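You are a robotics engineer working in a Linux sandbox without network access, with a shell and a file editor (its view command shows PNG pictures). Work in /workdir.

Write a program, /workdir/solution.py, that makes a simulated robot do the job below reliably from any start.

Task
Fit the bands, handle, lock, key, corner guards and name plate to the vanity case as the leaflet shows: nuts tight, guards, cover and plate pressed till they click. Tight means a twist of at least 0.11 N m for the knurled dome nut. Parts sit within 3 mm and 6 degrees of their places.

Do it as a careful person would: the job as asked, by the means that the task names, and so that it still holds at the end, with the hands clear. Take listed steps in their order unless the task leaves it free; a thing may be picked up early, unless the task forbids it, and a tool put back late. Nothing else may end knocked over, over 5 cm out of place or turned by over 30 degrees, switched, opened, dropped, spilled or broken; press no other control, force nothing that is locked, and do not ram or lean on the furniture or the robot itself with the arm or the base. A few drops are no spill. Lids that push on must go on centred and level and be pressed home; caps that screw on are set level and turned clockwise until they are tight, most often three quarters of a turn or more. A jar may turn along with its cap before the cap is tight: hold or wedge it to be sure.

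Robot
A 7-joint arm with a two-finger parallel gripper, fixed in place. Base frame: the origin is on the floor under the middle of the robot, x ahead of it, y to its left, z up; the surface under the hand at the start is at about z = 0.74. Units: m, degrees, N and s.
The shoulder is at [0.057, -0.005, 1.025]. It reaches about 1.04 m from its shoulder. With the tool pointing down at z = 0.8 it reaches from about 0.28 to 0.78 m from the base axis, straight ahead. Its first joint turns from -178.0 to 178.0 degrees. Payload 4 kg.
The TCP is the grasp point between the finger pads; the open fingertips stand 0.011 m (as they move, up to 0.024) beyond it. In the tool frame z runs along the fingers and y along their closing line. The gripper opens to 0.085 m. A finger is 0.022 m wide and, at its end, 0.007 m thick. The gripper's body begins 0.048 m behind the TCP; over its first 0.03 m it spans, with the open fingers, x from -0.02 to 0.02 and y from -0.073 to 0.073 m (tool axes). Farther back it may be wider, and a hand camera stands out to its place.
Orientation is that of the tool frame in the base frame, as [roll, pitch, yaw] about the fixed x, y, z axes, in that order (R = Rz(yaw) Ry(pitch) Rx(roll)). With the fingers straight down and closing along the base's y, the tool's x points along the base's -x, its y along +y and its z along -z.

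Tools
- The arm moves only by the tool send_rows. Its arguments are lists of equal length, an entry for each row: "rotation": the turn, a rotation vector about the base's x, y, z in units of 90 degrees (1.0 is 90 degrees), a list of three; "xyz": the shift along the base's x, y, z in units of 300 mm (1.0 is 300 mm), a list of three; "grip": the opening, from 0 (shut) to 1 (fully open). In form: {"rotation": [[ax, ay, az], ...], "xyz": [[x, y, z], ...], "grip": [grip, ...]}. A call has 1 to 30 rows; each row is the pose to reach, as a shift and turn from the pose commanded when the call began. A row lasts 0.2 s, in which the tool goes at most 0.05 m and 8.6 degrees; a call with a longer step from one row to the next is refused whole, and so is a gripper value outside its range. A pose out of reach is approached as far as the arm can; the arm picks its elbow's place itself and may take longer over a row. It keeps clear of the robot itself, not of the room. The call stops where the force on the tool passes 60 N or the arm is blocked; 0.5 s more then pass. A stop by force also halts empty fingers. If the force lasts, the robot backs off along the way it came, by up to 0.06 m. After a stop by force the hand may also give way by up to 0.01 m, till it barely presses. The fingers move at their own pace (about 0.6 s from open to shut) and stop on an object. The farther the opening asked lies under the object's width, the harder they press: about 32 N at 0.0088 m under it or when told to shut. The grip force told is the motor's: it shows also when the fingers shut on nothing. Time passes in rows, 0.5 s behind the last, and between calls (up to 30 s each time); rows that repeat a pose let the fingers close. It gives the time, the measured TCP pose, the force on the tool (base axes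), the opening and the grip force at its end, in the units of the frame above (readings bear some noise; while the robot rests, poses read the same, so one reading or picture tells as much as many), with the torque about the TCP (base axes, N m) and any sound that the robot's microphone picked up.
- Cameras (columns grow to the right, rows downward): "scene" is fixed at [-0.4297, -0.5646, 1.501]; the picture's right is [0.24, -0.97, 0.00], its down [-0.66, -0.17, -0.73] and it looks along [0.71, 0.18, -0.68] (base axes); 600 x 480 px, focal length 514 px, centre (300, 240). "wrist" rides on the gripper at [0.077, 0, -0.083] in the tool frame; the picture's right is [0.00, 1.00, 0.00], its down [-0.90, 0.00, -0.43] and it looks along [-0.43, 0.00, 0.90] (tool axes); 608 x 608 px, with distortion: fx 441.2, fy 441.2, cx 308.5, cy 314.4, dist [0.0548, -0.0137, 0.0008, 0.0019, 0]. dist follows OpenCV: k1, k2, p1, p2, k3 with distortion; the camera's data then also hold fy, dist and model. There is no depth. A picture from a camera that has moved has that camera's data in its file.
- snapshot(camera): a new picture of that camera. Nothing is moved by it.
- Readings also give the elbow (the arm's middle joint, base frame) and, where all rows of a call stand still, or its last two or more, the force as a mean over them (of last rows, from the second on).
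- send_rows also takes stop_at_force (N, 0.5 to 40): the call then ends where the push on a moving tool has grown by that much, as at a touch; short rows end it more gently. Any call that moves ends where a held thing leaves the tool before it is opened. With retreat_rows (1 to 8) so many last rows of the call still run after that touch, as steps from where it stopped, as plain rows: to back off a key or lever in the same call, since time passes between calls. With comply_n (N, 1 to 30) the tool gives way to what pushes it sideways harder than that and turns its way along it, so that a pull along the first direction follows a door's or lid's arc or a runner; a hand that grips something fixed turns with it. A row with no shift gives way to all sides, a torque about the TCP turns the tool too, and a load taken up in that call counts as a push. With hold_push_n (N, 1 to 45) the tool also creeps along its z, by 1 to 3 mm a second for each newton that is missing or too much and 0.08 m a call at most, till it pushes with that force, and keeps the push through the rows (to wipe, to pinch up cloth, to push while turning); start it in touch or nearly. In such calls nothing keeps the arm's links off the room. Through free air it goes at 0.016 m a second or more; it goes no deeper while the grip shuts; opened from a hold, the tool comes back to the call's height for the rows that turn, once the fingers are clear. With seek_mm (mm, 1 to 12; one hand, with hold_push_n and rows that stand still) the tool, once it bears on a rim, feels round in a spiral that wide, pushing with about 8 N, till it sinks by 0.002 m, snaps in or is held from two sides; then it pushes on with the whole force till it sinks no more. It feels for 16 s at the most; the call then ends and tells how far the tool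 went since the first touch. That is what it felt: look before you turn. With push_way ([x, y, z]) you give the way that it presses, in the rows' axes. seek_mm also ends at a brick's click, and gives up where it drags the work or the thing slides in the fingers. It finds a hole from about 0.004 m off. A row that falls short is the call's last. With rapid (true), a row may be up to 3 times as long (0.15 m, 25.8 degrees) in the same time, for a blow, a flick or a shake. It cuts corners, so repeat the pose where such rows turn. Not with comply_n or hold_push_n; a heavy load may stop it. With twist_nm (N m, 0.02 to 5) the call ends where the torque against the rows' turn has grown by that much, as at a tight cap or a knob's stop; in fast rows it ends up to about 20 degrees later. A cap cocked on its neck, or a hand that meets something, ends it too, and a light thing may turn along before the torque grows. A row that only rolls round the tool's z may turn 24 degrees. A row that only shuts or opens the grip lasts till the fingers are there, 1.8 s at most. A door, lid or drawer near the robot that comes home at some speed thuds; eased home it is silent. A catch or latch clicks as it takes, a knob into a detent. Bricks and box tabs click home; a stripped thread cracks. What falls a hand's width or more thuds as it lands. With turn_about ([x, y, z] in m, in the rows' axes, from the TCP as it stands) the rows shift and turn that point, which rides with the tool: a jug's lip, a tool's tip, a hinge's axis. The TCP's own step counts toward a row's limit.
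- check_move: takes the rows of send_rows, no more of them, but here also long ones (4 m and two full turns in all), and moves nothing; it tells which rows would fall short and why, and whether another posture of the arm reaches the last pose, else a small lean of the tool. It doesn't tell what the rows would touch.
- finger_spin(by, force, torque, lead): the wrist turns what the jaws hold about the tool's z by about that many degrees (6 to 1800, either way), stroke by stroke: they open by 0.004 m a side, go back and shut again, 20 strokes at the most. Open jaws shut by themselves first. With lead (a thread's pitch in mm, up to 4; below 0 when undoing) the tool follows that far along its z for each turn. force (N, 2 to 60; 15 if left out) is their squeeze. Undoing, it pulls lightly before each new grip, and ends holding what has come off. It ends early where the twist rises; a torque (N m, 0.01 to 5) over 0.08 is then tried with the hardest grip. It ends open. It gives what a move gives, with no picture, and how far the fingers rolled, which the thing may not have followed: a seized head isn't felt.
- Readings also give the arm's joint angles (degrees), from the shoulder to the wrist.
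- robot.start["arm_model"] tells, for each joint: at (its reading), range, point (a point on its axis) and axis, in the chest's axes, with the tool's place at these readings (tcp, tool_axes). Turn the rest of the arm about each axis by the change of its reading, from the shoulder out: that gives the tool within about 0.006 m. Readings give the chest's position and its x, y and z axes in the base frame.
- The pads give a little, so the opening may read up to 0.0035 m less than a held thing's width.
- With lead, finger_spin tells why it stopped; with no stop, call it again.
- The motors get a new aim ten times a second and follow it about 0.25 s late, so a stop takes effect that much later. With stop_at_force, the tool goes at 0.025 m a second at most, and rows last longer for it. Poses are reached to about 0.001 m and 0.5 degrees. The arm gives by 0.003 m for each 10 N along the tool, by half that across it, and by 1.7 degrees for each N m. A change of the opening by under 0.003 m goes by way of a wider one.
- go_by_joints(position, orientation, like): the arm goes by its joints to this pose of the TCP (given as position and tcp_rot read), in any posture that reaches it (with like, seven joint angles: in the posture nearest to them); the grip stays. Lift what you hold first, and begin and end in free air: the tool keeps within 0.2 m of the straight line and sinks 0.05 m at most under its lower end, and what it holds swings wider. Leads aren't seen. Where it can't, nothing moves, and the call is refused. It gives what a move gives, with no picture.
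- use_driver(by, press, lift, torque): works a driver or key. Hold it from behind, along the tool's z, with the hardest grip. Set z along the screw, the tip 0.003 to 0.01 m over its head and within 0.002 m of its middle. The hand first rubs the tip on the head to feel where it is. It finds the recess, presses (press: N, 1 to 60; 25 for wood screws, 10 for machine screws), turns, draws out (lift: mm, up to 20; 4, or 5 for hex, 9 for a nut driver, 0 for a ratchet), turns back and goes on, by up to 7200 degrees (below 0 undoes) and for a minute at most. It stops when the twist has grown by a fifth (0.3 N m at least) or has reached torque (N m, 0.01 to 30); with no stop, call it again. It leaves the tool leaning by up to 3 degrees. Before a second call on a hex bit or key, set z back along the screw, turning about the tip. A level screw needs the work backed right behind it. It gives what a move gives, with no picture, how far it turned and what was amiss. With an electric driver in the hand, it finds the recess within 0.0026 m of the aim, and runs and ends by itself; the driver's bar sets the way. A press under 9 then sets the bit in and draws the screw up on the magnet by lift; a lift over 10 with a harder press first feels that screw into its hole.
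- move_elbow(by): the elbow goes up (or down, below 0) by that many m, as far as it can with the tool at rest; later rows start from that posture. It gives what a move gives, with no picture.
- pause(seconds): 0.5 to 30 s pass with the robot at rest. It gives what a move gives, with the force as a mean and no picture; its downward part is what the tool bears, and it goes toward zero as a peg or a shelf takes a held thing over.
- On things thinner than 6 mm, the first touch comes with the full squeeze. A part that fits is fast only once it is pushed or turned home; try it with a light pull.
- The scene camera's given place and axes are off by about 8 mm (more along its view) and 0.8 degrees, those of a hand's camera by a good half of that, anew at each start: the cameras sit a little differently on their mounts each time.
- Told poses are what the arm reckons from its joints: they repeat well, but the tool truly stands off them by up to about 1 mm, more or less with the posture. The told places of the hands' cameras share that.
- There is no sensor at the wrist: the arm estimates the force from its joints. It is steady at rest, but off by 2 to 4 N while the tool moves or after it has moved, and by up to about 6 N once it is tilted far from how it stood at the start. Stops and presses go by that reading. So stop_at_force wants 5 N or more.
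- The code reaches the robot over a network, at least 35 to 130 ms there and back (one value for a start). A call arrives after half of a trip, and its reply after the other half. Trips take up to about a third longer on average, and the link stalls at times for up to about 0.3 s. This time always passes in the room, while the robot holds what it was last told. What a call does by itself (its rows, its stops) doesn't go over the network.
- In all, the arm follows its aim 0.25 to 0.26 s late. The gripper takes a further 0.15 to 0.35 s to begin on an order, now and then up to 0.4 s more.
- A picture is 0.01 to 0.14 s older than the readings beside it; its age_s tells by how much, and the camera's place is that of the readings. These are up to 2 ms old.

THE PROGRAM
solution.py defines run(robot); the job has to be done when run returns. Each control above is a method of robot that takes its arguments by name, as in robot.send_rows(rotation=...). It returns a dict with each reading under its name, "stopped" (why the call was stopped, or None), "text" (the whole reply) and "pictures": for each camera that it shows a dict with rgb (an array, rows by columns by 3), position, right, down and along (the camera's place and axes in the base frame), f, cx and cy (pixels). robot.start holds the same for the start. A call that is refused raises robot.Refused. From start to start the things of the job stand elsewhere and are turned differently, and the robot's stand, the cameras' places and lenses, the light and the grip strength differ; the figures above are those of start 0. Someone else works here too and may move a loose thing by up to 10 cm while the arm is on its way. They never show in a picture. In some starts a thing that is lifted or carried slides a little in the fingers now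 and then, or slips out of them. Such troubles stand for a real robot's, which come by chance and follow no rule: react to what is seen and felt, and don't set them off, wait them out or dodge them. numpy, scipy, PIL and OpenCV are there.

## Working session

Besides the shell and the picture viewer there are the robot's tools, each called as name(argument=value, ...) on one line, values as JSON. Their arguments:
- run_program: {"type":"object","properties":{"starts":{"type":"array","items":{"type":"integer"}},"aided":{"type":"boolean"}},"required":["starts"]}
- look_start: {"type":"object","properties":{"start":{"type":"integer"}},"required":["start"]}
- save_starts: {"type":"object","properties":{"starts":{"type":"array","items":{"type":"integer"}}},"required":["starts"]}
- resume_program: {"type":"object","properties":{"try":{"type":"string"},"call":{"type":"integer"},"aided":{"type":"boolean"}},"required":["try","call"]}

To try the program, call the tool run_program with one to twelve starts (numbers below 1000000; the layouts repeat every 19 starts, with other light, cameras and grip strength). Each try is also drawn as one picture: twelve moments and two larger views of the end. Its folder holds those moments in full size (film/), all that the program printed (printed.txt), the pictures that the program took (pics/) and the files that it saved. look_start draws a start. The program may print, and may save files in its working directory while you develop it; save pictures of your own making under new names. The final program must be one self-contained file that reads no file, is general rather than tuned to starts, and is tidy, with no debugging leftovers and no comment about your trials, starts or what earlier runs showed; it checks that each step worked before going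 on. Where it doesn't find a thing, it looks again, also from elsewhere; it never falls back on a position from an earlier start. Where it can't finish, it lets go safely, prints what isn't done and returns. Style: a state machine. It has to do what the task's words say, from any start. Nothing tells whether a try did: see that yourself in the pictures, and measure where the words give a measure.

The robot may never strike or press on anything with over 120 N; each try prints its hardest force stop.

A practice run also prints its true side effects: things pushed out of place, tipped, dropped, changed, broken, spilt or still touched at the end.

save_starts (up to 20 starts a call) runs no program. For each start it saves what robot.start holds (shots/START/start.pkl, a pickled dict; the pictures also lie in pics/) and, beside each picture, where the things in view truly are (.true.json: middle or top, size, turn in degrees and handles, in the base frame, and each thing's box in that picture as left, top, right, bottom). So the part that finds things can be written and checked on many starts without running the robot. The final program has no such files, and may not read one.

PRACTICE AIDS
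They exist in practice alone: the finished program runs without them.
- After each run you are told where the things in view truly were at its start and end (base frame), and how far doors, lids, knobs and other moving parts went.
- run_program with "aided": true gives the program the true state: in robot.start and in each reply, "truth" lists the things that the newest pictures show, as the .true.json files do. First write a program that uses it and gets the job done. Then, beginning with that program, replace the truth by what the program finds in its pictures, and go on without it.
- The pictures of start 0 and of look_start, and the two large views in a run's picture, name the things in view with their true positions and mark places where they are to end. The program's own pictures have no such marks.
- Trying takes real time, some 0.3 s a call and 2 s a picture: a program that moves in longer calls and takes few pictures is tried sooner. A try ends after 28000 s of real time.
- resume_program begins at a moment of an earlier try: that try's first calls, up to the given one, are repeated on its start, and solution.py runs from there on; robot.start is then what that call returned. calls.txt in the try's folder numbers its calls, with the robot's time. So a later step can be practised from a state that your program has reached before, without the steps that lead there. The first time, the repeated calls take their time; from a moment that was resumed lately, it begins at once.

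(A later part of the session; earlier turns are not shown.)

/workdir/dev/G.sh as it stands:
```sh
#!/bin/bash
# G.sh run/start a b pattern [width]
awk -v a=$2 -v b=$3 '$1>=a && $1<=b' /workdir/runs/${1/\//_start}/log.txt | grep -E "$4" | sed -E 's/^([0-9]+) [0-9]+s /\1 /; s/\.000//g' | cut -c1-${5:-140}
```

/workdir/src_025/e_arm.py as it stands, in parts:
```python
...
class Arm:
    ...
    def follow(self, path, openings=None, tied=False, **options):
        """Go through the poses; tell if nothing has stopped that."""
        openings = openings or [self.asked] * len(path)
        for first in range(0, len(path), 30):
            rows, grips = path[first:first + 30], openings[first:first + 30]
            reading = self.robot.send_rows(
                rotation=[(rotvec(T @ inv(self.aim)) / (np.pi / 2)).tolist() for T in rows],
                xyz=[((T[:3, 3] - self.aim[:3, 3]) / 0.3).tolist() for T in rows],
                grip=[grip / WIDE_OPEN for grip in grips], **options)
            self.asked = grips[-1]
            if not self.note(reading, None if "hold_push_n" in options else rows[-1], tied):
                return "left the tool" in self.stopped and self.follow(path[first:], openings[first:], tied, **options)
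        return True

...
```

run_program(starts=[19,20,21,22,23,24,28,29,31,32,36,37])

```text
start 19: the program ran to its end; ended at 1883 s after 859 calls; force stops 0; side effects: none; picture: runs/025_start19/film.png
truly, at the start (base frame, m): red vanity case middle [0.362, -0.481, 0.794], turned 133.0 degrees; tan leather band middle [0.578, -0.041, 0.76], turned -134.0 degrees; tan leather band middle [0.536, -0.084, 0.76], turned -134.0 degrees; tan leather handle middle [0.523, -0.237, 0.776], turned -94.0 degrees; brass handle bridge middle [0.408, -0.174, 0.755], turned 136.0 degrees; brass handle bridge middle [0.541, -0.404, 0.746], turned -10.0 degrees; steel lock barrel middle [0.184, -0.348, 0.75], turned 37.0 degrees; small case key middle [0.035, -0.657, 0.767], turned -135.0 degrees; steel handle saddle middle [0.638, -0.175, 0.762], turned -134.0 degrees; steel handle saddle middle [0.676, -0.135, 0.762], turned -134.0 degrees; brass corner guard middle [0.062, -0.728, 0.758], turned 48.0 degrees; brass corner guard middle [0.045, -0.56, 0.758], turned -107.0 degrees; knurled dome nut middle [0.225, -0.315, 0.748], turned -155.0 degrees; knurled dome nut middle [0.335, -0.631, 0.748], turned -154.0 degrees; knurled dome nut middle [0.268, -0.81, 0.748], turned -62.0 degrees; knurled dome nut middle [0.219, -0.504, 0.748], turned 176.0 degrees
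truly, at the end (base frame, m): red vanity case middle [0.363, -0.48, 0.794], turned 133.0 degrees; tan leather band middle [0.316, -0.429, 0.827], turned -46.0 degrees; tan leather band middle [0.412, -0.531, 0.827], turned -47.0 degrees; tan leather handle middle [0.364, -0.479, 0.856], turned -47.0 degrees; brass handle bridge middle [0.411, -0.532, 0.843], turned 133.0 degrees; brass handle bridge middle [0.315, -0.429, 0.843], turned -47.0 degrees; steel lock barrel middle [0.404, -0.441, 0.835], turned 134.0 degrees; small case key middle [0.404, -0.442, 0.853], turned 133.0 degrees; steel handle saddle middle [0.316, -0.429, 0.833], turned -47.0 degrees; steel handle saddle middle [0.412, -0.53, 0.833], turned -47.0 degrees; brass corner guard middle [0.216, -0.429, 0.823], turned 134.0 degrees; brass corner guard middle [0.51, -0.53, 0.823], turned -47.0 degrees; knurled dome nut middle [0.336, -0.409, 0.849], turned 37.0 degrees; knurled dome nut middle [0.295, -0.448, 0.849], turned 125.0 degrees; knurled dome nut middle [0.432, -0.511, 0.849], turned 10.0 degrees; knurled dome nut middle [0.391, -0.55, 0.849], turned 46.0 degrees

start 20: the program ran to its end; ended at 1823 s after 848 calls; force stops 0; side effects: none; picture: runs/025_start20/film.png
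truly, at the start (base frame, m): red vanity case middle [0.451, -0.451, 0.794], turned -135.0 degrees; tan leather band middle [0.699, -0.07, 0.76], turned -131.0 degrees; tan leather band middle [0.659, -0.115, 0.76], turned -131.0 degrees; tan leather handle middle [0.294, -0.24, 0.764], turned -20.0 degrees; brass handle bridge middle [0.765, -0.308, 0.755], turned 67.0 degrees; brass handle bridge middle [0.531, -0.127, 0.756], turned -114.0 degrees; steel lock barrel middle [0.006, -0.735, 0.75], turned -77.0 degrees; small case key middle [0.07, -0.621, 0.767], turned -135.0 degrees; steel handle saddle middle [0.765, -0.201, 0.762], turned -131.0 degrees; steel handle saddle middle [0.801, -0.159, 0.762], turned -131.0 degrees; brass corner guard middle [0.21, -0.417, 0.749], turned -165.0 degrees; brass corner guard middle [0.19, -0.544, 0.758], turned 123.0 degrees; knurled dome nut middle [0.253, -0.382, 0.748], turned -157.0 degrees; knurled dome nut middle [0.354, -0.809, 0.748], turned 77.0 degrees; knurled dome nut middle [-0.051, -0.627, 0.748], turned 147.0 degrees; knurled dome nut middle [0.064, -0.584, 0.757], turned 48.0 degrees
truly, at the end (base frame, m): red vanity case middle [0.449, -0.448, 0.794], turned -135.0 degrees; tan leather band middle [0.4, -0.497, 0.827], turned -135.0 degrees; tan leather band middle [0.499, -0.399, 0.827], turned -135.0 degrees; tan leather handle middle [0.449, -0.448, 0.856], turned 45.0 degrees; brass handle bridge middle [0.5, -0.399, 0.843], turned -136.0 degrees; brass handle bridge middle [0.4, -0.498, 0.843], turned 44.0 degrees; steel lock barrel middle [0.41, -0.409, 0.835], turned 45.0 degrees; small case key middle [0.409, -0.409, 0.853], turned -135.0 degrees; steel handle saddle middle [0.498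, -0.399, 0.833], turned -135.0 degrees; steel handle saddle middle [0.4, -0.498, 0.833], turned -136.0 degrees; brass corner guard middle [0.597, -0.403, 0.823], turned -45.0 degrees; brass corner guard middle [0.403, -0.597, 0.823], turned -135.0 degrees; knurled dome nut middle [0.479, -0.379, 0.849], turned -138.0 degrees; knurled dome nut middle [0.419, -0.518, 0.849], turned -102.0 degrees; knurled dome nut middle [0.38, -0.478, 0.849], turned 15.0 degrees; knurled dome nut middle [0.518, -0.419, 0.849], turned 33.0 degrees

start 21: the program ran to its end; ended at 2046 s after 903 calls; force stops 0; side effects: none; picture: runs/025_start21/film.png
truly, at the start (base frame, m): red vanity case middle [0.522, -0.38, 0.794], turned -135.0 degrees; tan leather band middle [0.655, 0.084, 0.76], turned -131.0 degrees; tan leather band middle [0.616, 0.039, 0.76], turned -131.0 degrees; tan leather handle middle [0.47, -0.098, 0.77], turned 35.0 degrees; brass handle bridge middle [0.728, -0.195, 0.746], turned 121.0 degrees; brass handle bridge middle [0.491, -0.206, 0.746], turned 170.0 degrees; steel lock barrel middle [0.274, -0.23, 0.75], turned 76.0 degrees; small case key middle [0.123, -0.521, 0.767], turned -133.0 degrees; steel handle saddle middle [0.722, -0.046, 0.762], turned -131.0 degrees; steel handle saddle middle [0.758, -0.005, 0.762], turned -131.0 degrees; brass corner guard middle [0.267, -0.54, 0.758], turned -57.0 degrees; brass corner guard middle [0.167, -0.66, 0.749], turned 96.0 degrees; knurled dome nut middle [0.169, -0.536, 0.757], turned -146.0 degrees; knurled dome nut middle [0.081, -0.516, 0.757], turned 6.0 degrees; knurled dome nut middle [0.195, -0.443, 0.757], turned -97.0 degrees; knurled dome nut middle [0.147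, -0.471, 0.757], turned -15.0 degrees
truly, at the end (base frame, m): red vanity case middle [0.503, -0.363, 0.794], turned -142.0 degrees; tan leather band middle [0.448, -0.406, 0.827], turned -142.0 degrees; tan leather band middle [0.558, -0.319, 0.827], turned -142.0 degrees; tan leather handle middle [0.503, -0.363, 0.856], turned -142.0 degrees; brass handle bridge middle [0.559, -0.32, 0.843], turned -142.0 degrees; brass handle bridge middle [0.447, -0.406, 0.843], turned 38.0 degrees; steel lock barrel middle [0.274, -0.23, 0.75], turned 76.0 degrees; small case key middle [0.123, -0.521, 0.767], turned -133.0 degrees; steel handle saddle middle [0.448, -0.406, 0.833], turned -142.0 degrees; steel handle saddle middle [0.558, -0.32, 0.833], turned -142.0 degrees; brass corner guard middle [0.44, -0.505, 0.823], turned -142.0 degrees; brass corner guard middle [0.656, -0.335, 0.823], turned -50.0 degrees; knurled dome nut middle [0.465, -0.428, 0.849], turned -74.0 degrees; knurled dome nut middle [0.575, -0.342, 0.849], turned -7.0 degrees; knurled dome nut middle [0.431, -0.384, 0.849], turned -163.0 degrees; name plate middle [0.25, -0.483, 0.761], turned -133.0 degrees
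Giving up: the nut is stuck.
Not done: nut, lock barrel, name plate, lock cover, key

start 22: the program ran to its end; ended at 2083 s after 945 calls; force stops 0; side effects: none; picture: runs/025_start22/film.png
truly, at the start (base frame, m): red vanity case middle [0.524, 0.002, 0.794], turned 10.0 degrees; tan leather band middle [0.387, 0.405, 0.76], turned -91.0 degrees; tan leather band middle [0.386, 0.345, 0.76], turned -91.0 degrees; tan leather handle middle [0.645, 0.259, 0.764], turned 77.0 degrees; brass handle bridge middle [0.458, 0.199, 0.76], turned -101.0 degrees; brass handle bridge middle [0.258, 0.199, 0.746], turned -175.0 degrees; steel lock barrel middle [0.382, -0.33, 0.759], turned -98.0 degrees; small case key middle [0.439, -0.34, 0.767], turned -90.0 degrees; steel handle saddle middle [0.522, 0.348, 0.762], turned -91.0 degrees; steel handle saddle middle [0.523, 0.403, 0.762], turned -91.0 degrees; brass corner guard middle [0.287, -0.231, 0.753], turned 128.0 degrees; brass corner guard middle [0.283, -0.026, 0.749], turned 144.0 degrees; knurled dome nut middle [0.325, -0.433, 0.748], turned -6.0 degrees; knurled dome nut middle [0.705, -0.191, 0.748], turned -74.0 degrees; knurled dome nut middle [0.527, -0.368, 0.757], turned 28.0 degrees; knurled dome nut middle [0.642, -0.163, 0.748], turned 146.0 degrees
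truly, at the end (base frame, m): red vanity case middle [0.524, -0.001, 0.794], turned 10.0 degrees; tan leather band middle [0.592, 0.011, 0.827], turned -170.0 degrees; tan leather band middle [0.456, -0.013, 0.827], turned -170.0 degrees; tan leather handle middle [0.525, 0.0, 0.856], turned 10.0 degrees; brass handle bridge middle [0.593, 0.012, 0.843], turned -171.0 degrees; brass handle bridge middle [0.455, -0.012, 0.843], turned -171.0 degrees; steel lock barrel middle [0.534, -0.056, 0.835], turned 9.0 degrees; small case key middle [0.534, -0.056, 0.853], turned 5.0 degrees; steel handle saddle middle [0.456, -0.012, 0.833], turned -170.0 degrees; steel handle saddle middle [0.593, 0.011, 0.833], turned -170.0 degrees; brass corner guard middle [0.376, 0.047, 0.823], turned 101.0 degrees; brass corner guard middle [0.401, -0.096, 0.823], turned -170.0 degrees; knurled dome nut middle [0.588, 0.039, 0.849], turned 172.0 degrees; knurled dome nut middle [0.598, -0.016, 0.849], turned 107.0 degrees; knurled dome nut middle [0.45, 0.015, 0.849], turned -151.0 degrees; knurled dome nut middle [0.46, -0.04, 0.849], turned -8.0 degrees

start 23: the program ran to its end; ended at 1947 s after 890 calls; force stops 0; side effects: none; picture: runs/025_start23/film.png
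truly, at the start (base frame, m): red vanity case middle [0.428, -0.512, 0.794], turned -129.0 degrees; tan leather band middle [0.626, -0.059, 0.76], turned -136.0 degrees; tan leather band middle [0.583, -0.101, 0.76], turned -136.0 degrees; tan leather handle middle [0.674, -0.267, 0.774], turned -34.0 degrees; brass handle bridge middle [0.32, -0.186, 0.746], turned 169.0 degrees; brass handle bridge middle [0.434, -0.283, 0.746], turned 72.0 degrees; steel lock barrel middle [0.056, -0.838, 0.75], turned -78.0 degrees; small case key middle [0.025, -0.662, 0.767], turned -132.0 degrees; steel handle saddle middle [0.682, -0.195, 0.762], turned -136.0 degrees; steel handle saddle middle [0.721, -0.156, 0.762], turned -136.0 degrees; brass corner guard middle [0.266, -0.715, 0.749], turned 163.0 degrees; brass corner guard middle [0.215, -0.356, 0.749], turned -109.0 degrees; knurled dome nut middle [0.127, -0.69, 0.757], turned 130.0 degrees; knurled dome nut middle [0.191, -0.457, 0.748], turned -27.0 degrees; knurled dome nut middle [0.152, -0.756, 0.757], turned 104.0 degrees; knurled dome nut middle [0.257, -0.415, 0.748], turned 140.0 degrees
truly, at the end (base frame, m): red vanity case middle [0.426, -0.511, 0.794], turned -129.0 degrees; tan leather band middle [0.47, -0.456, 0.827], turned -129.0 degrees; tan leather band middle [0.381, -0.564, 0.827], turned -129.0 degrees; tan leather handle middle [0.427, -0.51, 0.856], turned 51.0 degrees; brass handle bridge middle [0.471, -0.457, 0.843], turned 50.0 degrees; brass handle bridge middle [0.383, -0.565, 0.843], turned -130.0 degrees; steel lock barrel middle [0.383, -0.475, 0.835], turned -129.0 degrees; small case key middle [0.383, -0.476, 0.853], turned -129.0 degrees; steel handle saddle middle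 [0.383, -0.565, 0.833], turned -130.0 degrees; steel handle saddle middle [0.47, -0.456, 0.833], turned -129.0 degrees; brass corner guard middle [0.396, -0.663, 0.823], turned -129.0 degrees; brass corner guard middle [0.457, -0.358, 0.823], turned 51.0 degrees; knurled dome nut middle [0.404, -0.583, 0.849], turned 73.0 degrees; knurled dome nut middle [0.492, -0.474, 0.849], turned -166.0 degrees; knurled dome nut middle [0.36, -0.547, 0.849], turned 29.0 degrees; knurled dome nut middle [0.449, -0.439, 0.849], turned 23.0 degrees

start 24: the program ran to its end; ended at 1843 s after 863 calls; force stops 0; side effects: none; picture: runs/025_start24/film.png
truly, at the start (base frame, m): red vanity case middle [0.338, -0.342, 0.794], turned -52.0 degrees; tan leather band middle [0.73, -0.026, 0.76], turned -132.0 degrees; tan leather band middle [0.689, -0.07, 0.76], turned -132.0 degrees; tan leather handle middle [0.56, -0.191, 0.775], turned 88.0 degrees; brass handle bridge middle [0.583, -0.327, 0.746], turned -57.0 degrees; brass handle bridge middle [0.751, 0.038, 0.751], turned -19.0 degrees; steel lock barrel middle [-0.039, -0.59, 0.75], turned -42.0 degrees; small case key middle [0.105, -0.586, 0.767], turned -135.0 degrees; steel handle saddle middle [0.793, -0.159, 0.762], turned -132.0 degrees; steel handle saddle middle [0.83, -0.118, 0.762], turned -132.0 degrees; brass corner guard middle [0.03, -0.429, 0.749], turned 31.0 degrees; brass corner guard middle [0.058, -0.649, 0.749], turned 180.0 degrees; knurled dome nut middle [0.171, -0.674, 0.757], turned 141.0 degrees; knurled dome nut middle [0.403, -0.627, 0.748], turned 68.0 degrees; knurled dome nut middle [0.191, -0.645, 0.757], turned -140.0 degrees; knurled dome nut middle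 [-0.02, -0.467, 0.748], turned -90.0 degrees
truly, at the end (base frame, m): red vanity case middle [0.334, -0.342, 0.794], turned -52.0 degrees; tan leather band middle [0.292, -0.287, 0.827], turned 128.0 degrees; tan leather band middle [0.377, -0.397, 0.827], turned 128.0 degrees; tan leather handle middle [0.336, -0.342, 0.856], turned -52.0 degrees; brass handle bridge middle [0.293, -0.287, 0.843], turned -52.0 degrees; brass handle bridge middle [0.377, -0.397, 0.843], turned -53.0 degrees; steel lock barrel middle [0.29, -0.377, 0.835], turned -52.0 degrees; small case key middle [0.29, -0.378, 0.853], turned -52.0 degrees; steel handle saddle middle [0.292, -0.286, 0.833], turned 128.0 degrees; steel handle saddle middle [0.378, -0.397, 0.833], turned -52.0 degrees; brass corner guard middle [0.308, -0.189, 0.824], turned 38.0 degrees; brass corner guard middle [0.361, -0.495, 0.823], turned -143.0 degrees; knurled dome nut middle [0.355, -0.415, 0.849], turned -61.0 degrees; knurled dome nut middle [0.399, -0.381, 0.849], turned 176.0 degrees; knurled dome nut middle [0.314, -0.27, 0.849], turned -177.0 degrees; knurled dome nut middle [0.269, -0.304, 0.849], turned 80.0 degrees

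start 28: the program ran to its end; ended at 1755 s after 827 calls; force stops 0; side effects: none; picture: runs/025_start28/film.png
truly, at the start (base frame, m): red vanity case middle [0.458, 0.171, 0.794], turned 20.0 degrees; tan leather band middle [0.38, 0.62, 0.76], turned -89.0 degrees; tan leather band middle [0.381, 0.56, 0.76], turned -89.0 degrees; tan leather handle middle [0.626, 0.528, 0.764], turned -95.0 degrees; brass handle bridge middle [0.429, 0.339, 0.746], turned -102.0 degrees; brass handle bridge middle [0.598, 0.382, 0.746], turned 147.0 degrees; steel lock barrel middle [0.673, 0.241, 0.75], turned 96.0 degrees; small case key middle [0.425, -0.201, 0.767], turned -94.0 degrees; steel handle saddle middle [0.517, 0.567, 0.762], turned -89.0 degrees; steel handle saddle middle [0.516, 0.622, 0.762], turned -89.0 degrees; brass corner guard middle [0.374, -0.272, 0.75], turned 17.0 degrees; brass corner guard middle [0.547, -0.305, 0.756], turned -62.0 degrees; knurled dome nut middle [0.72, 0.027, 0.748], turned 167.0 degrees; knurled dome nut middle [0.322, -0.233, 0.757], turned -17.0 degrees; knurled dome nut middle [0.451, -0.278, 0.749], turned 128.0 degrees; knurled dome nut middle [0.439, -0.327, 0.748], turned 141.0 degrees
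truly, at the end (base frame, m): red vanity case middle [0.457, 0.168, 0.794], turned 21.0 degrees; tan leather band middle [0.391, 0.144, 0.827], turned -159.0 degrees; tan leather band middle [0.521, 0.193, 0.827], turned -159.0 degrees; tan leather handle middle [0.456, 0.168, 0.856], turned -159.0 degrees; brass handle bridge middle [0.391, 0.145, 0.843], turned -160.0 degrees; brass handle bridge middle [0.521, 0.194, 0.843], turned 21.0 degrees; steel lock barrel middle [0.673, 0.241, 0.75], turned 96.0 degrees; small case key middle [0.425, -0.201, 0.767], turned -94.0 degrees; steel handle saddle middle [0.522, 0.193, 0.833], turned -159.0 degrees; steel handle saddle middle [0.391, 0.144, 0.833], turned -159.0 degrees; knurled dome nut middle [0.532, 0.167, 0.849], turned -96.0 degrees; knurled dome nut middle [0.401, 0.118, 0.849], turned -48.0 degrees; knurled dome nut middle [0.943, 0.058, 0.749], turned -60.0 degrees; name plate middle [0.498, -0.09, 0.761], turned -94.0 degrees; brass corner guard middle [0.611, 0.149, 0.823], turned -69.0 degrees; brass corner guard middle [0.354, 0.052, 0.823], turned -158.0 degrees
Giving up: there is no way to take the nut.
Not done: nut, lock barrel, name plate, lock cover, key

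start 29: the program ran to its end; ended at 1731 s after 810 calls; force stops 0; side effects: none; picture: runs/025_start29/film.png
truly, at the start (base frame, m): red vanity case middle [0.416, -0.416, 0.794], turned -135.0 degrees; tan leather band middle [0.602, 0.013, 0.76], turned -123.0 degrees; tan leather band middle [0.569, -0.037, 0.76], turned -123.0 degrees; tan leather handle middle [0.419, -0.062, 0.752], turned 40.0 degrees; brass handle bridge middle [0.591, -0.216, 0.764], turned 173.0 degrees; brass handle bridge middle [0.266, -0.172, 0.746], turned -134.0 degrees; steel lock barrel middle [0.289, -0.362, 0.75], turned -144.0 degrees; small case key middle [0.042, -0.58, 0.767], turned -132.0 degrees; steel handle saddle middle [0.686, -0.107, 0.762], turned -123.0 degrees; steel handle saddle middle [0.716, -0.061, 0.762], turned -123.0 degrees; brass corner guard middle [0.193, -0.161, 0.749], turned -117.0 degrees; brass corner guard middle [0.315, -0.551, 0.756], turned 82.0 degrees; knurled dome nut middle [0.204, -0.466, 0.757], turned -70.0 degrees; knurled dome nut middle [-0.001, -0.419, 0.757], turned 136.0 degrees; knurled dome nut middle [0.004, -0.702, 0.748], turned 61.0 degrees; knurled dome nut middle [0.286, -0.709, 0.748], turned -46.0 degrees
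truly, at the end (base frame, m): red vanity case middle [0.413, -0.413, 0.794], turned -135.0 degrees; tan leather band middle [0.364, -0.462, 0.827], turned -135.0 degrees; tan leather band middle [0.463, -0.363, 0.827], turned -135.0 degrees; tan leather handle middle [0.413, -0.413, 0.856], turned 44.0 degrees; brass handle bridge middle [0.364, -0.463, 0.843], turned 44.0 degrees; brass handle bridge middle [0.464, -0.364, 0.843], turned 44.0 degrees; steel lock barrel middle [0.374, -0.373, 0.835], turned -135.0 degrees; small case key middle [0.374, -0.374, 0.853], turned -135.0 degrees; steel handle saddle middle [0.463, -0.363, 0.833], turned -135.0 degrees; steel handle saddle middle [0.363, -0.462, 0.833], turned -135.0 degrees; brass corner guard middle [0.265, -0.458, 0.823], turned 135.0 degrees; brass corner guard middle [0.367, -0.561, 0.823], turned -135.0 degrees; knurled dome nut middle [0.383, -0.482, 0.849], turned 161.0 degrees; knurled dome nut middle [0.344, -0.442, 0.849], turned 77.0 degrees; knurled dome nut middle [0.443, -0.344, 0.849], turned -46.0 degrees; knurled dome nut middle [0.483, -0.383, 0.849], turned -94.0 degrees

start 31: the program ran to its end; ended at 1512 s after 718 calls; force stops 0; side effects: none; picture: runs/025_start31/film.png
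truly, at the start (base frame, m): red vanity case middle [0.486, -0.416, 0.794], turned -135.0 degrees; tan leather band middle [0.638, 0.005, 0.76], turned -129.0 degrees; tan leather band middle [0.6, -0.042, 0.76], turned -129.0 degrees; tan leather handle middle [0.69, -0.294, 0.774], turned 126.0 degrees; brass handle bridge middle [0.315, -0.285, 0.746], turned -80.0 degrees; brass handle bridge middle [0.441, -0.214, 0.746], turned 148.0 degrees; steel lock barrel middle [0.193, -0.299, 0.75], turned -68.0 degrees; steel handle saddle middle [0.709, -0.123, 0.762], turned -129.0 degrees; steel handle saddle middle [0.744, -0.081, 0.762], turned -129.0 degrees; brass corner guard middle [0.335, -0.659, 0.749], turned -61.0 degrees; brass corner guard middle [-0.034, -0.493, 0.749], turned 112.0 degrees; knurled dome nut middle [0.51, -0.233, 0.748], turned 7.0 degrees; knurled dome nut middle [0.13, -0.312, 0.748], turned 146.0 degrees; knurled dome nut middle [0.094, -0.338, 0.748], turned 121.0 degrees; knurled dome nut middle [0.04, -0.419, 0.748], turned -133.0 degrees; name plate middle [0.233, -0.552, 0.761], turned -135.0 degrees
truly, at the end (base frame, m): red vanity case middle [0.485, -0.409, 0.794], turned -132.0 degrees; tan leather band middle [0.532, -0.357, 0.827], turned -132.0 degrees; tan leather band middle [0.439, -0.461, 0.827], turned -132.0 degrees; tan leather handle middle [0.483, -0.411, 0.856], turned -132.0 degrees; brass handle bridge middle [0.438, -0.46, 0.843], turned 48.0 degrees; brass handle bridge middle [0.532, -0.358, 0.843], turned -134.0 degrees; steel lock barrel middle [0.193, -0.299, 0.75], turned -68.0 degrees; small case key middle [0.105, -0.586, 0.767], turned -135.0 degrees; steel handle saddle middle [0.532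, -0.358, 0.833], turned -132.0 degrees; steel handle saddle middle [0.438, -0.461, 0.833], turned -132.0 degrees; brass corner guard middle [0.523, -0.258, 0.823], turned 48.0 degrees; brass corner guard middle [0.446, -0.56, 0.823], turned -132.0 degrees; knurled dome nut middle [0.51, -0.233, 0.748], turned 7.0 degrees; knurled dome nut middle [0.552, -0.376, 0.849], turned 103.0 degrees; knurled dome nut middle [0.511, -0.338, 0.849], turned 95.0 degrees; knurled dome nut middle [-0.022, -0.467, 0.748], turned -134.0 degrees
Giving up: the nut is stuck.
Not done: nut, nut, nut, lock barrel, name plate, lock cover, key

start 32: the program ran to its end; ended at 1775 s after 836 calls; force stops 0; side effects: none; picture: runs/025_start32/film.png
truly, at the start (base frame, m): red vanity case middle [0.421, -0.372, 0.794], turned -58.0 degrees; tan leather band middle [0.618, -0.009, 0.76], turned -144.0 degrees; tan leather band middle [0.57, -0.044, 0.76], turned -144.0 degrees; tan leather handle middle [0.728, -0.257, 0.764], turned 45.0 degrees; brass handle bridge middle [0.802, -0.036, 0.746], turned 170.0 degrees; brass handle bridge middle [0.452, -0.173, 0.746], turned -139.0 degrees; steel lock barrel middle [0.153, -0.306, 0.75], turned -61.0 degrees; small case key middle [0.106, -0.593, 0.767], turned -136.0 degrees; steel handle saddle middle [0.654, -0.151, 0.762], turned -144.0 degrees; steel handle saddle middle [0.699, -0.118, 0.762], turned -144.0 degrees; brass corner guard middle [0.299, -0.428, 0.755], turned 36.0 degrees; brass corner guard middle [0.32, -0.617, 0.753], turned -90.0 degrees; knurled dome nut middle [0.195, -0.695, 0.757], turned 175.0 degrees; knurled dome nut middle [0.47, -0.711, 0.748], turned 13.0 degrees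; knurled dome nut middle [0.32, -0.797, 0.748], turned 129.0 degrees; knurled dome nut middle [0.438, -0.749, 0.748], turned -15.0 degrees
truly, at the end (base frame, m): red vanity case middle [0.418, -0.374, 0.794], turned -58.0 degrees; tan leather band middle [0.381, -0.315, 0.827], turned 123.0 degrees; tan leather band middle [0.456, -0.432, 0.827], turned 122.0 degrees; tan leather handle middle [0.418, -0.373, 0.856], turned -58.0 degrees; brass handle bridge middle [0.457, -0.432, 0.843], turned 121.0 degrees; brass handle bridge middle [0.382, -0.315, 0.843], turned 122.0 degrees; steel lock barrel middle [0.371, -0.404, 0.835], turned -57.0 degrees; small case key middle [0.372, -0.403, 0.853], turned -57.0 degrees; steel handle saddle middle [0.381, -0.314, 0.833], turned 123.0 degrees; steel handle saddle middle [0.455, -0.432, 0.833], turned 122.0 degrees; brass corner guard middle [0.553, -0.451, 0.823], turned -57.0 degrees; brass corner guard middle [0.431, -0.528, 0.823], turned -147.0 degrees; knurled dome nut middle [0.357, -0.33, 0.849], turned 151.0 degrees; knurled dome nut middle [0.48, -0.418, 0.849], turned -41.0 degrees; knurled dome nut middle [0.432, -0.448, 0.849], turned -87.0 degrees; knurled dome nut middle [0.405, -0.299, 0.849], turned -36.0 degrees

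start 36: the program ran to its end; ended at 1713 s after 809 calls; force stops 0; side effects: none; picture: runs/025_start36/film.png
truly, at the start (base frame, m): red vanity case middle [0.551, -0.003, 0.794], turned 15.0 degrees; tan leather band middle [0.416, 0.368, 0.76], turned -90.0 degrees; tan leather band middle [0.416, 0.308, 0.76], turned -90.0 degrees; tan leather handle middle [0.322, 0.148, 0.77], turned 79.0 degrees; brass handle bridge middle [0.657, 0.239, 0.746], turned -155.0 degrees; brass handle bridge middle [0.462, 0.45, 0.746], turned -61.0 degrees; steel lock barrel middle [0.485, -0.159, 0.75], turned 110.0 degrees; small case key middle [0.439, -0.44, 0.767], turned -90.0 degrees; steel handle saddle middle [0.552, 0.313, 0.762], turned -90.0 degrees; steel handle saddle middle [0.552, 0.368, 0.762], turned -90.0 degrees; brass corner guard middle [0.458, -0.4, 0.758], turned 4.0 degrees; brass corner guard middle [0.609, -0.525, 0.749], turned 149.0 degrees; knurled dome nut middle [0.537, -0.589, 0.748], turned 149.0 degrees; knurled dome nut middle [0.38, -0.158, 0.748], turned 73.0 degrees; knurled dome nut middle [0.531, -0.191, 0.748], turned 109.0 degrees; knurled dome nut middle [0.636, -0.15, 0.748], turned -1.0 degrees
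truly, at the end (base frame, m): red vanity case middle [0.551, -0.005, 0.794], turned 16.0 degrees; tan leather band middle [0.484, -0.024, 0.827], turned -164.0 degrees; tan leather band middle [0.618, 0.013, 0.827], turned -164.0 degrees; tan leather handle middle [0.551, -0.005, 0.856], turned 16.0 degrees; brass handle bridge middle [0.484, -0.023, 0.843], turned -166.0 degrees; brass handle bridge middle [0.619, 0.014, 0.843], turned -166.0 degrees; steel lock barrel middle [0.567, -0.059, 0.835], turned -164.0 degrees; small case key middle [0.567, -0.058, 0.853], turned 16.0 degrees; steel handle saddle middle [0.619, 0.014, 0.833], turned -164.0 degrees; steel handle saddle middle [0.484, -0.025, 0.833], turned -164.0 degrees; brass corner guard middle [0.703, -0.038, 0.823], turned -74.0 degrees; brass corner guard middle [0.399, 0.027, 0.823], turned 107.0 degrees; knurled dome nut middle [0.611, 0.041, 0.849], turned -26.0 degrees; knurled dome nut middle [0.626, -0.013, 0.849], turned -74.0 degrees; knurled dome nut middle [0.492, -0.051, 0.849], turned -14.0 degrees; knurled dome nut middle [0.476, 0.003, 0.849], turned 116.0 degrees

start 37: the program ran to its end; ended at 2137 s after 975 calls; force stops 0; side effects: none; picture: runs/025_start37/film.png
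truly, at the start (base frame, m): red vanity case middle [0.405, -0.322, 0.794], turned 34.0 degrees; tan leather band middle [0.581, 0.067, 0.76], turned -134.0 degrees; tan leather band middle [0.54, 0.024, 0.76], turned -134.0 degrees; tan leather handle middle [0.413, -0.019, 0.769], turned 125.0 degrees; brass handle bridge middle [0.693, 0.077, 0.746], turned 13.0 degrees; brass handle bridge middle [0.602, -0.126, 0.764], turned -134.0 degrees; steel lock barrel middle [0.337, -0.55, 0.75], turned 179.0 degrees; small case key middle [0.07, -0.551, 0.767], turned -135.0 degrees; steel handle saddle middle [0.641, -0.067, 0.762], turned -134.0 degrees; steel handle saddle middle [0.679, -0.028, 0.762], turned -134.0 degrees; brass corner guard middle [0.246, -0.391, 0.755], turned 121.0 degrees; brass corner guard middle [0.075, -0.661, 0.749], turned 126.0 degrees; knurled dome nut middle [0.185, -0.661, 0.757], turned -75.0 degrees; knurled dome nut middle [0.342, -0.615, 0.748], turned -103.0 degrees; knurled dome nut middle [0.151, -0.294, 0.748], turned 93.0 degrees; knurled dome nut middle [0.477, -0.498, 0.748], turned 139.0 degrees
truly, at the end (base frame, m): red vanity case middle [0.406, -0.324, 0.794], turned 34.0 degrees; tan leather band middle [0.348, -0.363, 0.827], turned -146.0 degrees; tan leather band middle [0.463, -0.285, 0.827], turned -146.0 degrees; tan leather handle middle [0.405, -0.324, 0.856], turned 34.0 degrees; brass handle bridge middle [0.348, -0.363, 0.843], turned 33.0 degrees; brass handle bridge middle [0.464, -0.283, 0.843], turned -146.0 degrees; steel lock barrel middle [0.438, -0.37, 0.835], turned -145.0 degrees; small case key middle [0.437, -0.37, 0.853], turned 35.0 degrees; steel handle saddle middle [0.463,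 -0.285, 0.833], turned 35.0 degrees; steel handle saddle middle [0.348, -0.363, 0.833], turned -145.0 degrees; brass corner guard middle [0.334, -0.461, 0.823], turned -145.0 degrees; brass corner guard middle [0.252, -0.342, 0.823], turned 125.0 degrees; knurled dome nut middle [0.448, -0.261, 0.849], turned -70.0 degrees; knurled dome nut middle [0.332, -0.34, 0.849], turned 116.0 degrees; knurled dome nut middle [0.479, -0.307, 0.849], turned 32.0 degrees; knurled dome nut middle [0.364, -0.386, 0.849], turned 43.0 degrees
```

```bash
cd /workdir; for s in 19 20 21 22 23 24 28 29 31 32 36 37; do echo "#$s"; dev/G.sh 025/$s 0 9999 'SETBACK|SOUGHT|SLID|PUSHED|PRESSED|DRAGGED|== SET_ASIDE|== CENTRE|CASE ANEW' 110 | tr '\n' ';' | sed 's/SETBACK/!/g'; echo; done
```

```text
#19
45 == SET_ASIDE corner guard;149 == SET_ASIDE corner guard;376 == SET_ASIDE nut;633 SLID nut;640 SOUGHT nut [0.10 -0.42 8.36 | -0.1 0.1 -0.4] 0 ;766 SOUGHT lock cover [-0.40 0.75 0.78 | 0.2 -0.1 0.2] 1 stopped in row 4: it sank and bears again, or is held;787 ! ALIGN key the part has slipped out of the fingers;810 ! PICK key the part has slipped out of the fingers;
#20
45 == SET_ASIDE corner guard;67 ! ALIGN corner guard the part has slipped out of the fingers;152 SOUGHT corner guard [0.45 0.73 0.82 | -0.0 -0.5 -0.1] 0 stopped in row 4: it sank and bears again, or is h;155 PUSHED 10 0.247 1;172 == SET_ASIDE corner guard;343 == SET_ASIDE bridge;489 == SET_ASIDE nut;505 ! PICK nut the nut has been moved;511 ! INSPECT nut the nut is not where it was;
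#21
123 == SET_ASIDE corner guard;147 ! ALIGN corner guard the part has slipped out of the fingers;168 == SET_ASIDE corner guard;188 == SET_ASIDE corner guard;391 == SET_ASIDE bridge;700 ! SCREW nut row 1 steps farther than a row can; nothing moved;766 ! SCREW nut the nut has not taken the thread;779 ! PICK nut the fingers have met something;796 ! PICK nut the nut is stuck;814 ! PICK nut the nut is stuck;831 ! PICK nut the nut is stuck;848 ! PICK nut the nut is stuck;863 ! PICK nut the fingers have met something;882 ! PICK nut the nut is stuck;899 ! PICK nut the nut is stuck;
#22
49 ! ALIGN corner guard the part has slipped out of the fingers;76 == SET_ASIDE corner guard;728 SLID lock cover;735 SOUGHT lock cover [1.29 1.34 6.39 | -0.2 -0.1 -0.2] 0 ;736 ! INSERT lock cover the lock cover does not go in;746 SOUGHT lock cover [1.43 -0.94 6.57 | 0.9 0.6 -0.1] 0 stopped in row 4: it sank and bears again, or is held;747 ! INSERT lock cover the lock cover does not go in;758 SOUGHT lock cover [1.75 1.60 6.70 | 1.1 0.8 0.2] 0 ;759 ! INSERT lock cover the lock cover does not go in;761 == SET_ASIDE lock cover;809 ! ALIGN key the part has slipped out of the fingers;836 == SET_ASIDE key;839 ! SET_ASIDE key the part has slipped out of the fingers;866 ! ALIGN key the part has slipped out of the fingers;893 == SET_ASIDE key;895 ! SET_ASIDE key the part has slipped out of the fingers;
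#23
125 == SET_ASIDE corner guard;147 ! ALIGN corner guard the part has slipped out of the fingers;254 SOUGHT saddle [0.53 1.96 0.81 | -1.1 0.2 -0.3] 0 ;528 == SET_ASIDE nut;618 ! PICK nut the nut is not in the fingers;642 == SET_ASIDE nut;644 ! SET_ASIDE nut the part has slipped out of the fingers;665 == SET_ASIDE nut;667 ! SET_ASIDE nut the part has slipped out of the fingers;690 == SET_ASIDE nut;
#24
47 == SET_ASIDE corner guard;93 ! PICK corner guard the corner guard is not in the fingers;160 PUSHED 10 0.927 1;279 ! ALIGN saddle the part has slipped out of the fingers;296 ! PICK saddle the saddle has been moved;321 SLID saddle;646 == SET_ASIDE nut;793 == SET_ASIDE lock cover;
#28
123 ! PICK corner guard the fingers have met something;140 == SET_ASIDE corner guard;164 ! ALIGN corner guard the part has slipped out of the fingers;187 ! ALIGN corner guard the part has slipped out of the fingers;427 == SET_ASIDE nut;525 ! ALIGN nut the part has slipped out of the fingers;562 ! DRAG nut there is no way to get at the nut;578 ! ALIGN nut the part has slipped out of the fingers;599 == SET_ASIDE nut;765 ! DRAG nut there is no way to get at the nut;772 ! DRAG nut there is no way to get at the nut;779 ! DRAG nut there is no way to get at the nut;786 ! DRAG nut there is no way to get at the nut;793 ! DRAG nut there is no way to get at the nut;799 ! DRAG nut there is no way to get at the nut;806 ! DRAG nut there is no way to get at the nut;813 ! DRAG nut there is no way to get at the nut;819 ! DRAG nut there is no way to get at the nut;826 ! PLAN nut there is no way to take the nut;
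#29
73 == SET_ASIDE corner guard;149 == SET_ASIDE corner guard;290 == SET_ASIDE handle;468 == SET_ASIDE nut;771 SOUGHT lock cover [-0.04 1.20 -1.23 | 0.8 -0.4 -0.4] 1 stopped in row 4: it sank and bears again, or is he;
#31
43 ! PICK corner guard the corner guard has been moved;112 == SET_ASIDE corner guard;431 ! PICK nut the nut has been moved;446 == SET_ASIDE nut;527 ! SCREW nut the nut has not taken the thread;540 ! PICK nut the part has slipped out of the fingers;572 ! SCREW nut row 1 steps farther than a row can; nothing moved;612 ! SCREW nut row 1 steps farther than a row can; nothing moved;639 ! SCREW nut row 1 steps farther than a row can; nothing moved;659 ! PICK nut the nut is stuck;678 ! PICK nut the nut is stuck;693 ! PICK nut the fingers have met something;713 ! PICK nut the nut is stuck;
#32
119 == SET_ASIDE corner guard;293 ! PICK bridge the fingers have missed the bridge;330 ! INSPECT bridge the bridge is not where it was;451 == SET_ASIDE nut;546 == SET_ASIDE nut;642 == SET_ASIDE nut;
#36
73 == SET_ASIDE corner guard;571 ! PICK nut the nut has been moved;577 ! INSPECT nut the nut is not where it was;597 == SET_ASIDE nut;793 == CENTRE ();
#37
45 ! PICK corner guard the part has slipped out of the fingers;120 == SET_ASIDE corner guard;122 ! SET_ASIDE corner guard the part has slipped out of the fingers;143 == SET_ASIDE corner guard;167 == SET_ASIDE corner guard;320 ! ALIGN saddle the part has slipped out of the fingers;398 ! ALIGN bridge the part has slipped out of the fingers;629 == SET_ASIDE nut;727 ! ALIGN nut the part has slipped out of the fingers;752 == SET_ASIDE nut;845 ! INSPECT lock barrel the lock barrel is not where it was;
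```

```bash
cd /workdir && dev/G.sh 025/21 660 704 '' 200 | sed -E 's/q [-0-9,]+//; s/send_rows//'
```

```text
660    .  5 {'stop_at_force': 8} w30.4 F [-0.3 -1.2 -0.7] Mz 0.110 z775.0  
660 at grasp [-0.51 -0.02 -0.00 | -0.0 -0.0 0.1]
661    .  1  w17.9 F [-0.4 -1.4 -0.7] Mz 0.040 z774.8  
661 SQUEEZE nut 18 13.600 0 10 17.900
662    .  7 {'stop_at_force': 8} w17.9 F [-0.1 -0.7 -1.7] Mz -0.020 z805.6  
662 == ALIGN nut
663    .  4  w17.9 F [-0.7  0.4 -1.6] Mz -0.010 z909.1  
664    . go_by_joints 0  w17.9 F [ 0.  -1.5 -1.5] Mz 0.020 z968.1  
665    .  2  w17.9 F [-0.1 -1.   0.5] Mz 0.080 z918.3  
666 held Fit(0.77 229 [492.26 -447.27 892.41 | 0.1 0.1 -14.0]) [0.86 0.19 -0.00 | 0.1 0.0 0.0] alt 0.991 0.953 0.889
666 case Fit(0.88 1631 [519.7 -377.6 823.4 y-134.0 t0.0]) [0.35 -0.27 -0.19 | 0.0 -0.0 0.1]
667    .  1  w17.9 F [-0.3 -1.2 -0.4] Mz 0.060 z918.6  
668    .  8 {'stop_at_force': 8} w17.9 F [-0.9  0.1 -0.9] Mz 0.070 z879.0  
669 held Fit(0.77 229 [491.54 -447.25 853.11 | 0.1 0.1 -14.1]) [0.00 -0.01 -0.00 | 0.0 0.0 0.0] alt 0.988 0.951 0.886
669 case Fit(0.87 1099 [519.9 -377.7 823.3 y-134.0 t0.1]) [-0.05 0.25 -0.04 | -0.0 -0.1 -0.0]
669 == INSERT nut
670    .  1  w17.9 F [-0.5  0.2 -1.4] Mz 0.200 z877.0  
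671    .  8 {'stop_at_force': 6} w17.9 F [-0.5  0.3 -0.9] Mz 0.020 z872.8  in row 6: the force on the tool changed by as much as was aske
671 lowered nut [0.92 -0.36 7.46 | 0.1 0.1 -0.2] 0 stopped in row 6: th
671 == SCREW nut
672    .  12 {'hold_push_n': 4, 'push_way': [0, 0, -1]} w17.6 F [-1.8  0.7  3.7] Mz 0 z871.9  
673    .  1  w17.6 F [-1.8  0.5  2.6] Mz -0.030 z871.9  
674    .  1  w22.7 F [-0.7 -0.3 -0.9] Mz -0.010 z872.4  
675    .  9  w22.7 F [ 2.7 -1.1 -3.1] Mz -0.080 z868.5  
676    .  24  w22.7 F [ 2.3  0.9 -1. ] Mz -0.050 z869.2  
677    .  1  w22.7 F [ 5.2 -0.6 -3.2] Mz -0.030 z869.3  
678    .  24  w22.7 F [ 3.3 -1.3 -3.3] Mz -0.050 z870.5  
679    .  1  w22.7 F [ 2.7 -1.4 -3.5] Mz 0.020 z871.0  
680    .  24  w22.7 F [ 2.6 -1.  -1.5] Mz -0.040 z871.5  
681    .  1  w22.7 F [ 2.7 -0.7 -0.7] Mz -0.040 z871.5  
682    .  24  w22.7 F [ 2.  -0.1 -0.9] Mz -0.040 z870.3  
683    .  1  w22.7 F [ 1.6  0.1 -0.6] Mz -0.030 z870.3  
684    .  24  w22.7 F [ 3.5 -0.7 -2.6] Mz -0.060 z869.1  
685    .  1  w22.7 F [ 2.9 -0.3 -1.7] Mz 0.010 z869.2  
686    .  24  w22.7 F [ 3.4 -1.1 -2.8] Mz 0.070 z868.3  
687    .  1  w22.7 F [ 3.1 -1.1 -3.2] Mz 0.090 z868.4  
688    .  24  w22.7 F [ 2.5 -1.3 -1.9] Mz -0.020 z867.7  
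689    .  1  w22.7 F [ 3.  -1.9 -1.9] Mz -0.050 z867.8  
690    .  24  w22.7 F [ 2.4 -0.2 -2.5] Mz -0.090 z867.7  
691    .  1  w22.7 F [ 1.8 -0.7 -2. ] Mz -0.080 z867.8  
692    .  24  w22.4 F [ 2.5 -0.7 -2.4] Mz -0.110 z867.1  
693    .  1  w22.4 F [ 2.5 -0.6 -1.8] Mz -0.010 z867.1  
694    .  24  w22.4 F [ 2.4 -0.7 -2.4] Mz -0.190 z866.7  
695    .  1  w22.7 F [ 2.3 -0.1 -0.7] Mz -0.190 z866.7  
696    .  24  w23.7 F [ 1.3 -1.1 -1.3] Mz 0.020 z866.3  
697    .  1  w23.7 F [ 1.8 -1.2 -0.1] Mz 0.020 z866.3  
698    .  24  w22.7 F [ 1.6 -2.3  0. ] Mz -0.170 z865.5  
699    .  1  w22.7 F [ 1.6 -2.2 -0.3] Mz -0.180 z865.5  
700    .  24  w17.9 F [ 1.  -2.4 -1.8] Mz 0.030 z865.0  in row 12: the held thing left the tool; the commanded pose is
700    REFUSED  row 1 steps farther than a row can; nothing moved
700 SETBACK SCREW nut row 1 steps farther than a row can; nothing moved
700 == RECOVER nut
701    . pause 0 {'seconds': 0.5} w17.9 F [ 0.7 -2.4 -2.1] Mz 0.050 z865.0  
702    .  1  w30.1 F [-0.4 -2.  -1.8] Mz 0.050 z865.8  
703    .  4  w30.1 F [-0.2 -1.3 -1.7] Mz 0.070 z905.8  
703 == CHOOSE nut
703 mem (273 2061) 02:52:56 269.783
703 == INSPECT nut
704    .  2  w30.1 F [-0.8 -0.6 -1.8] Mz -0.110 z931.6  
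```

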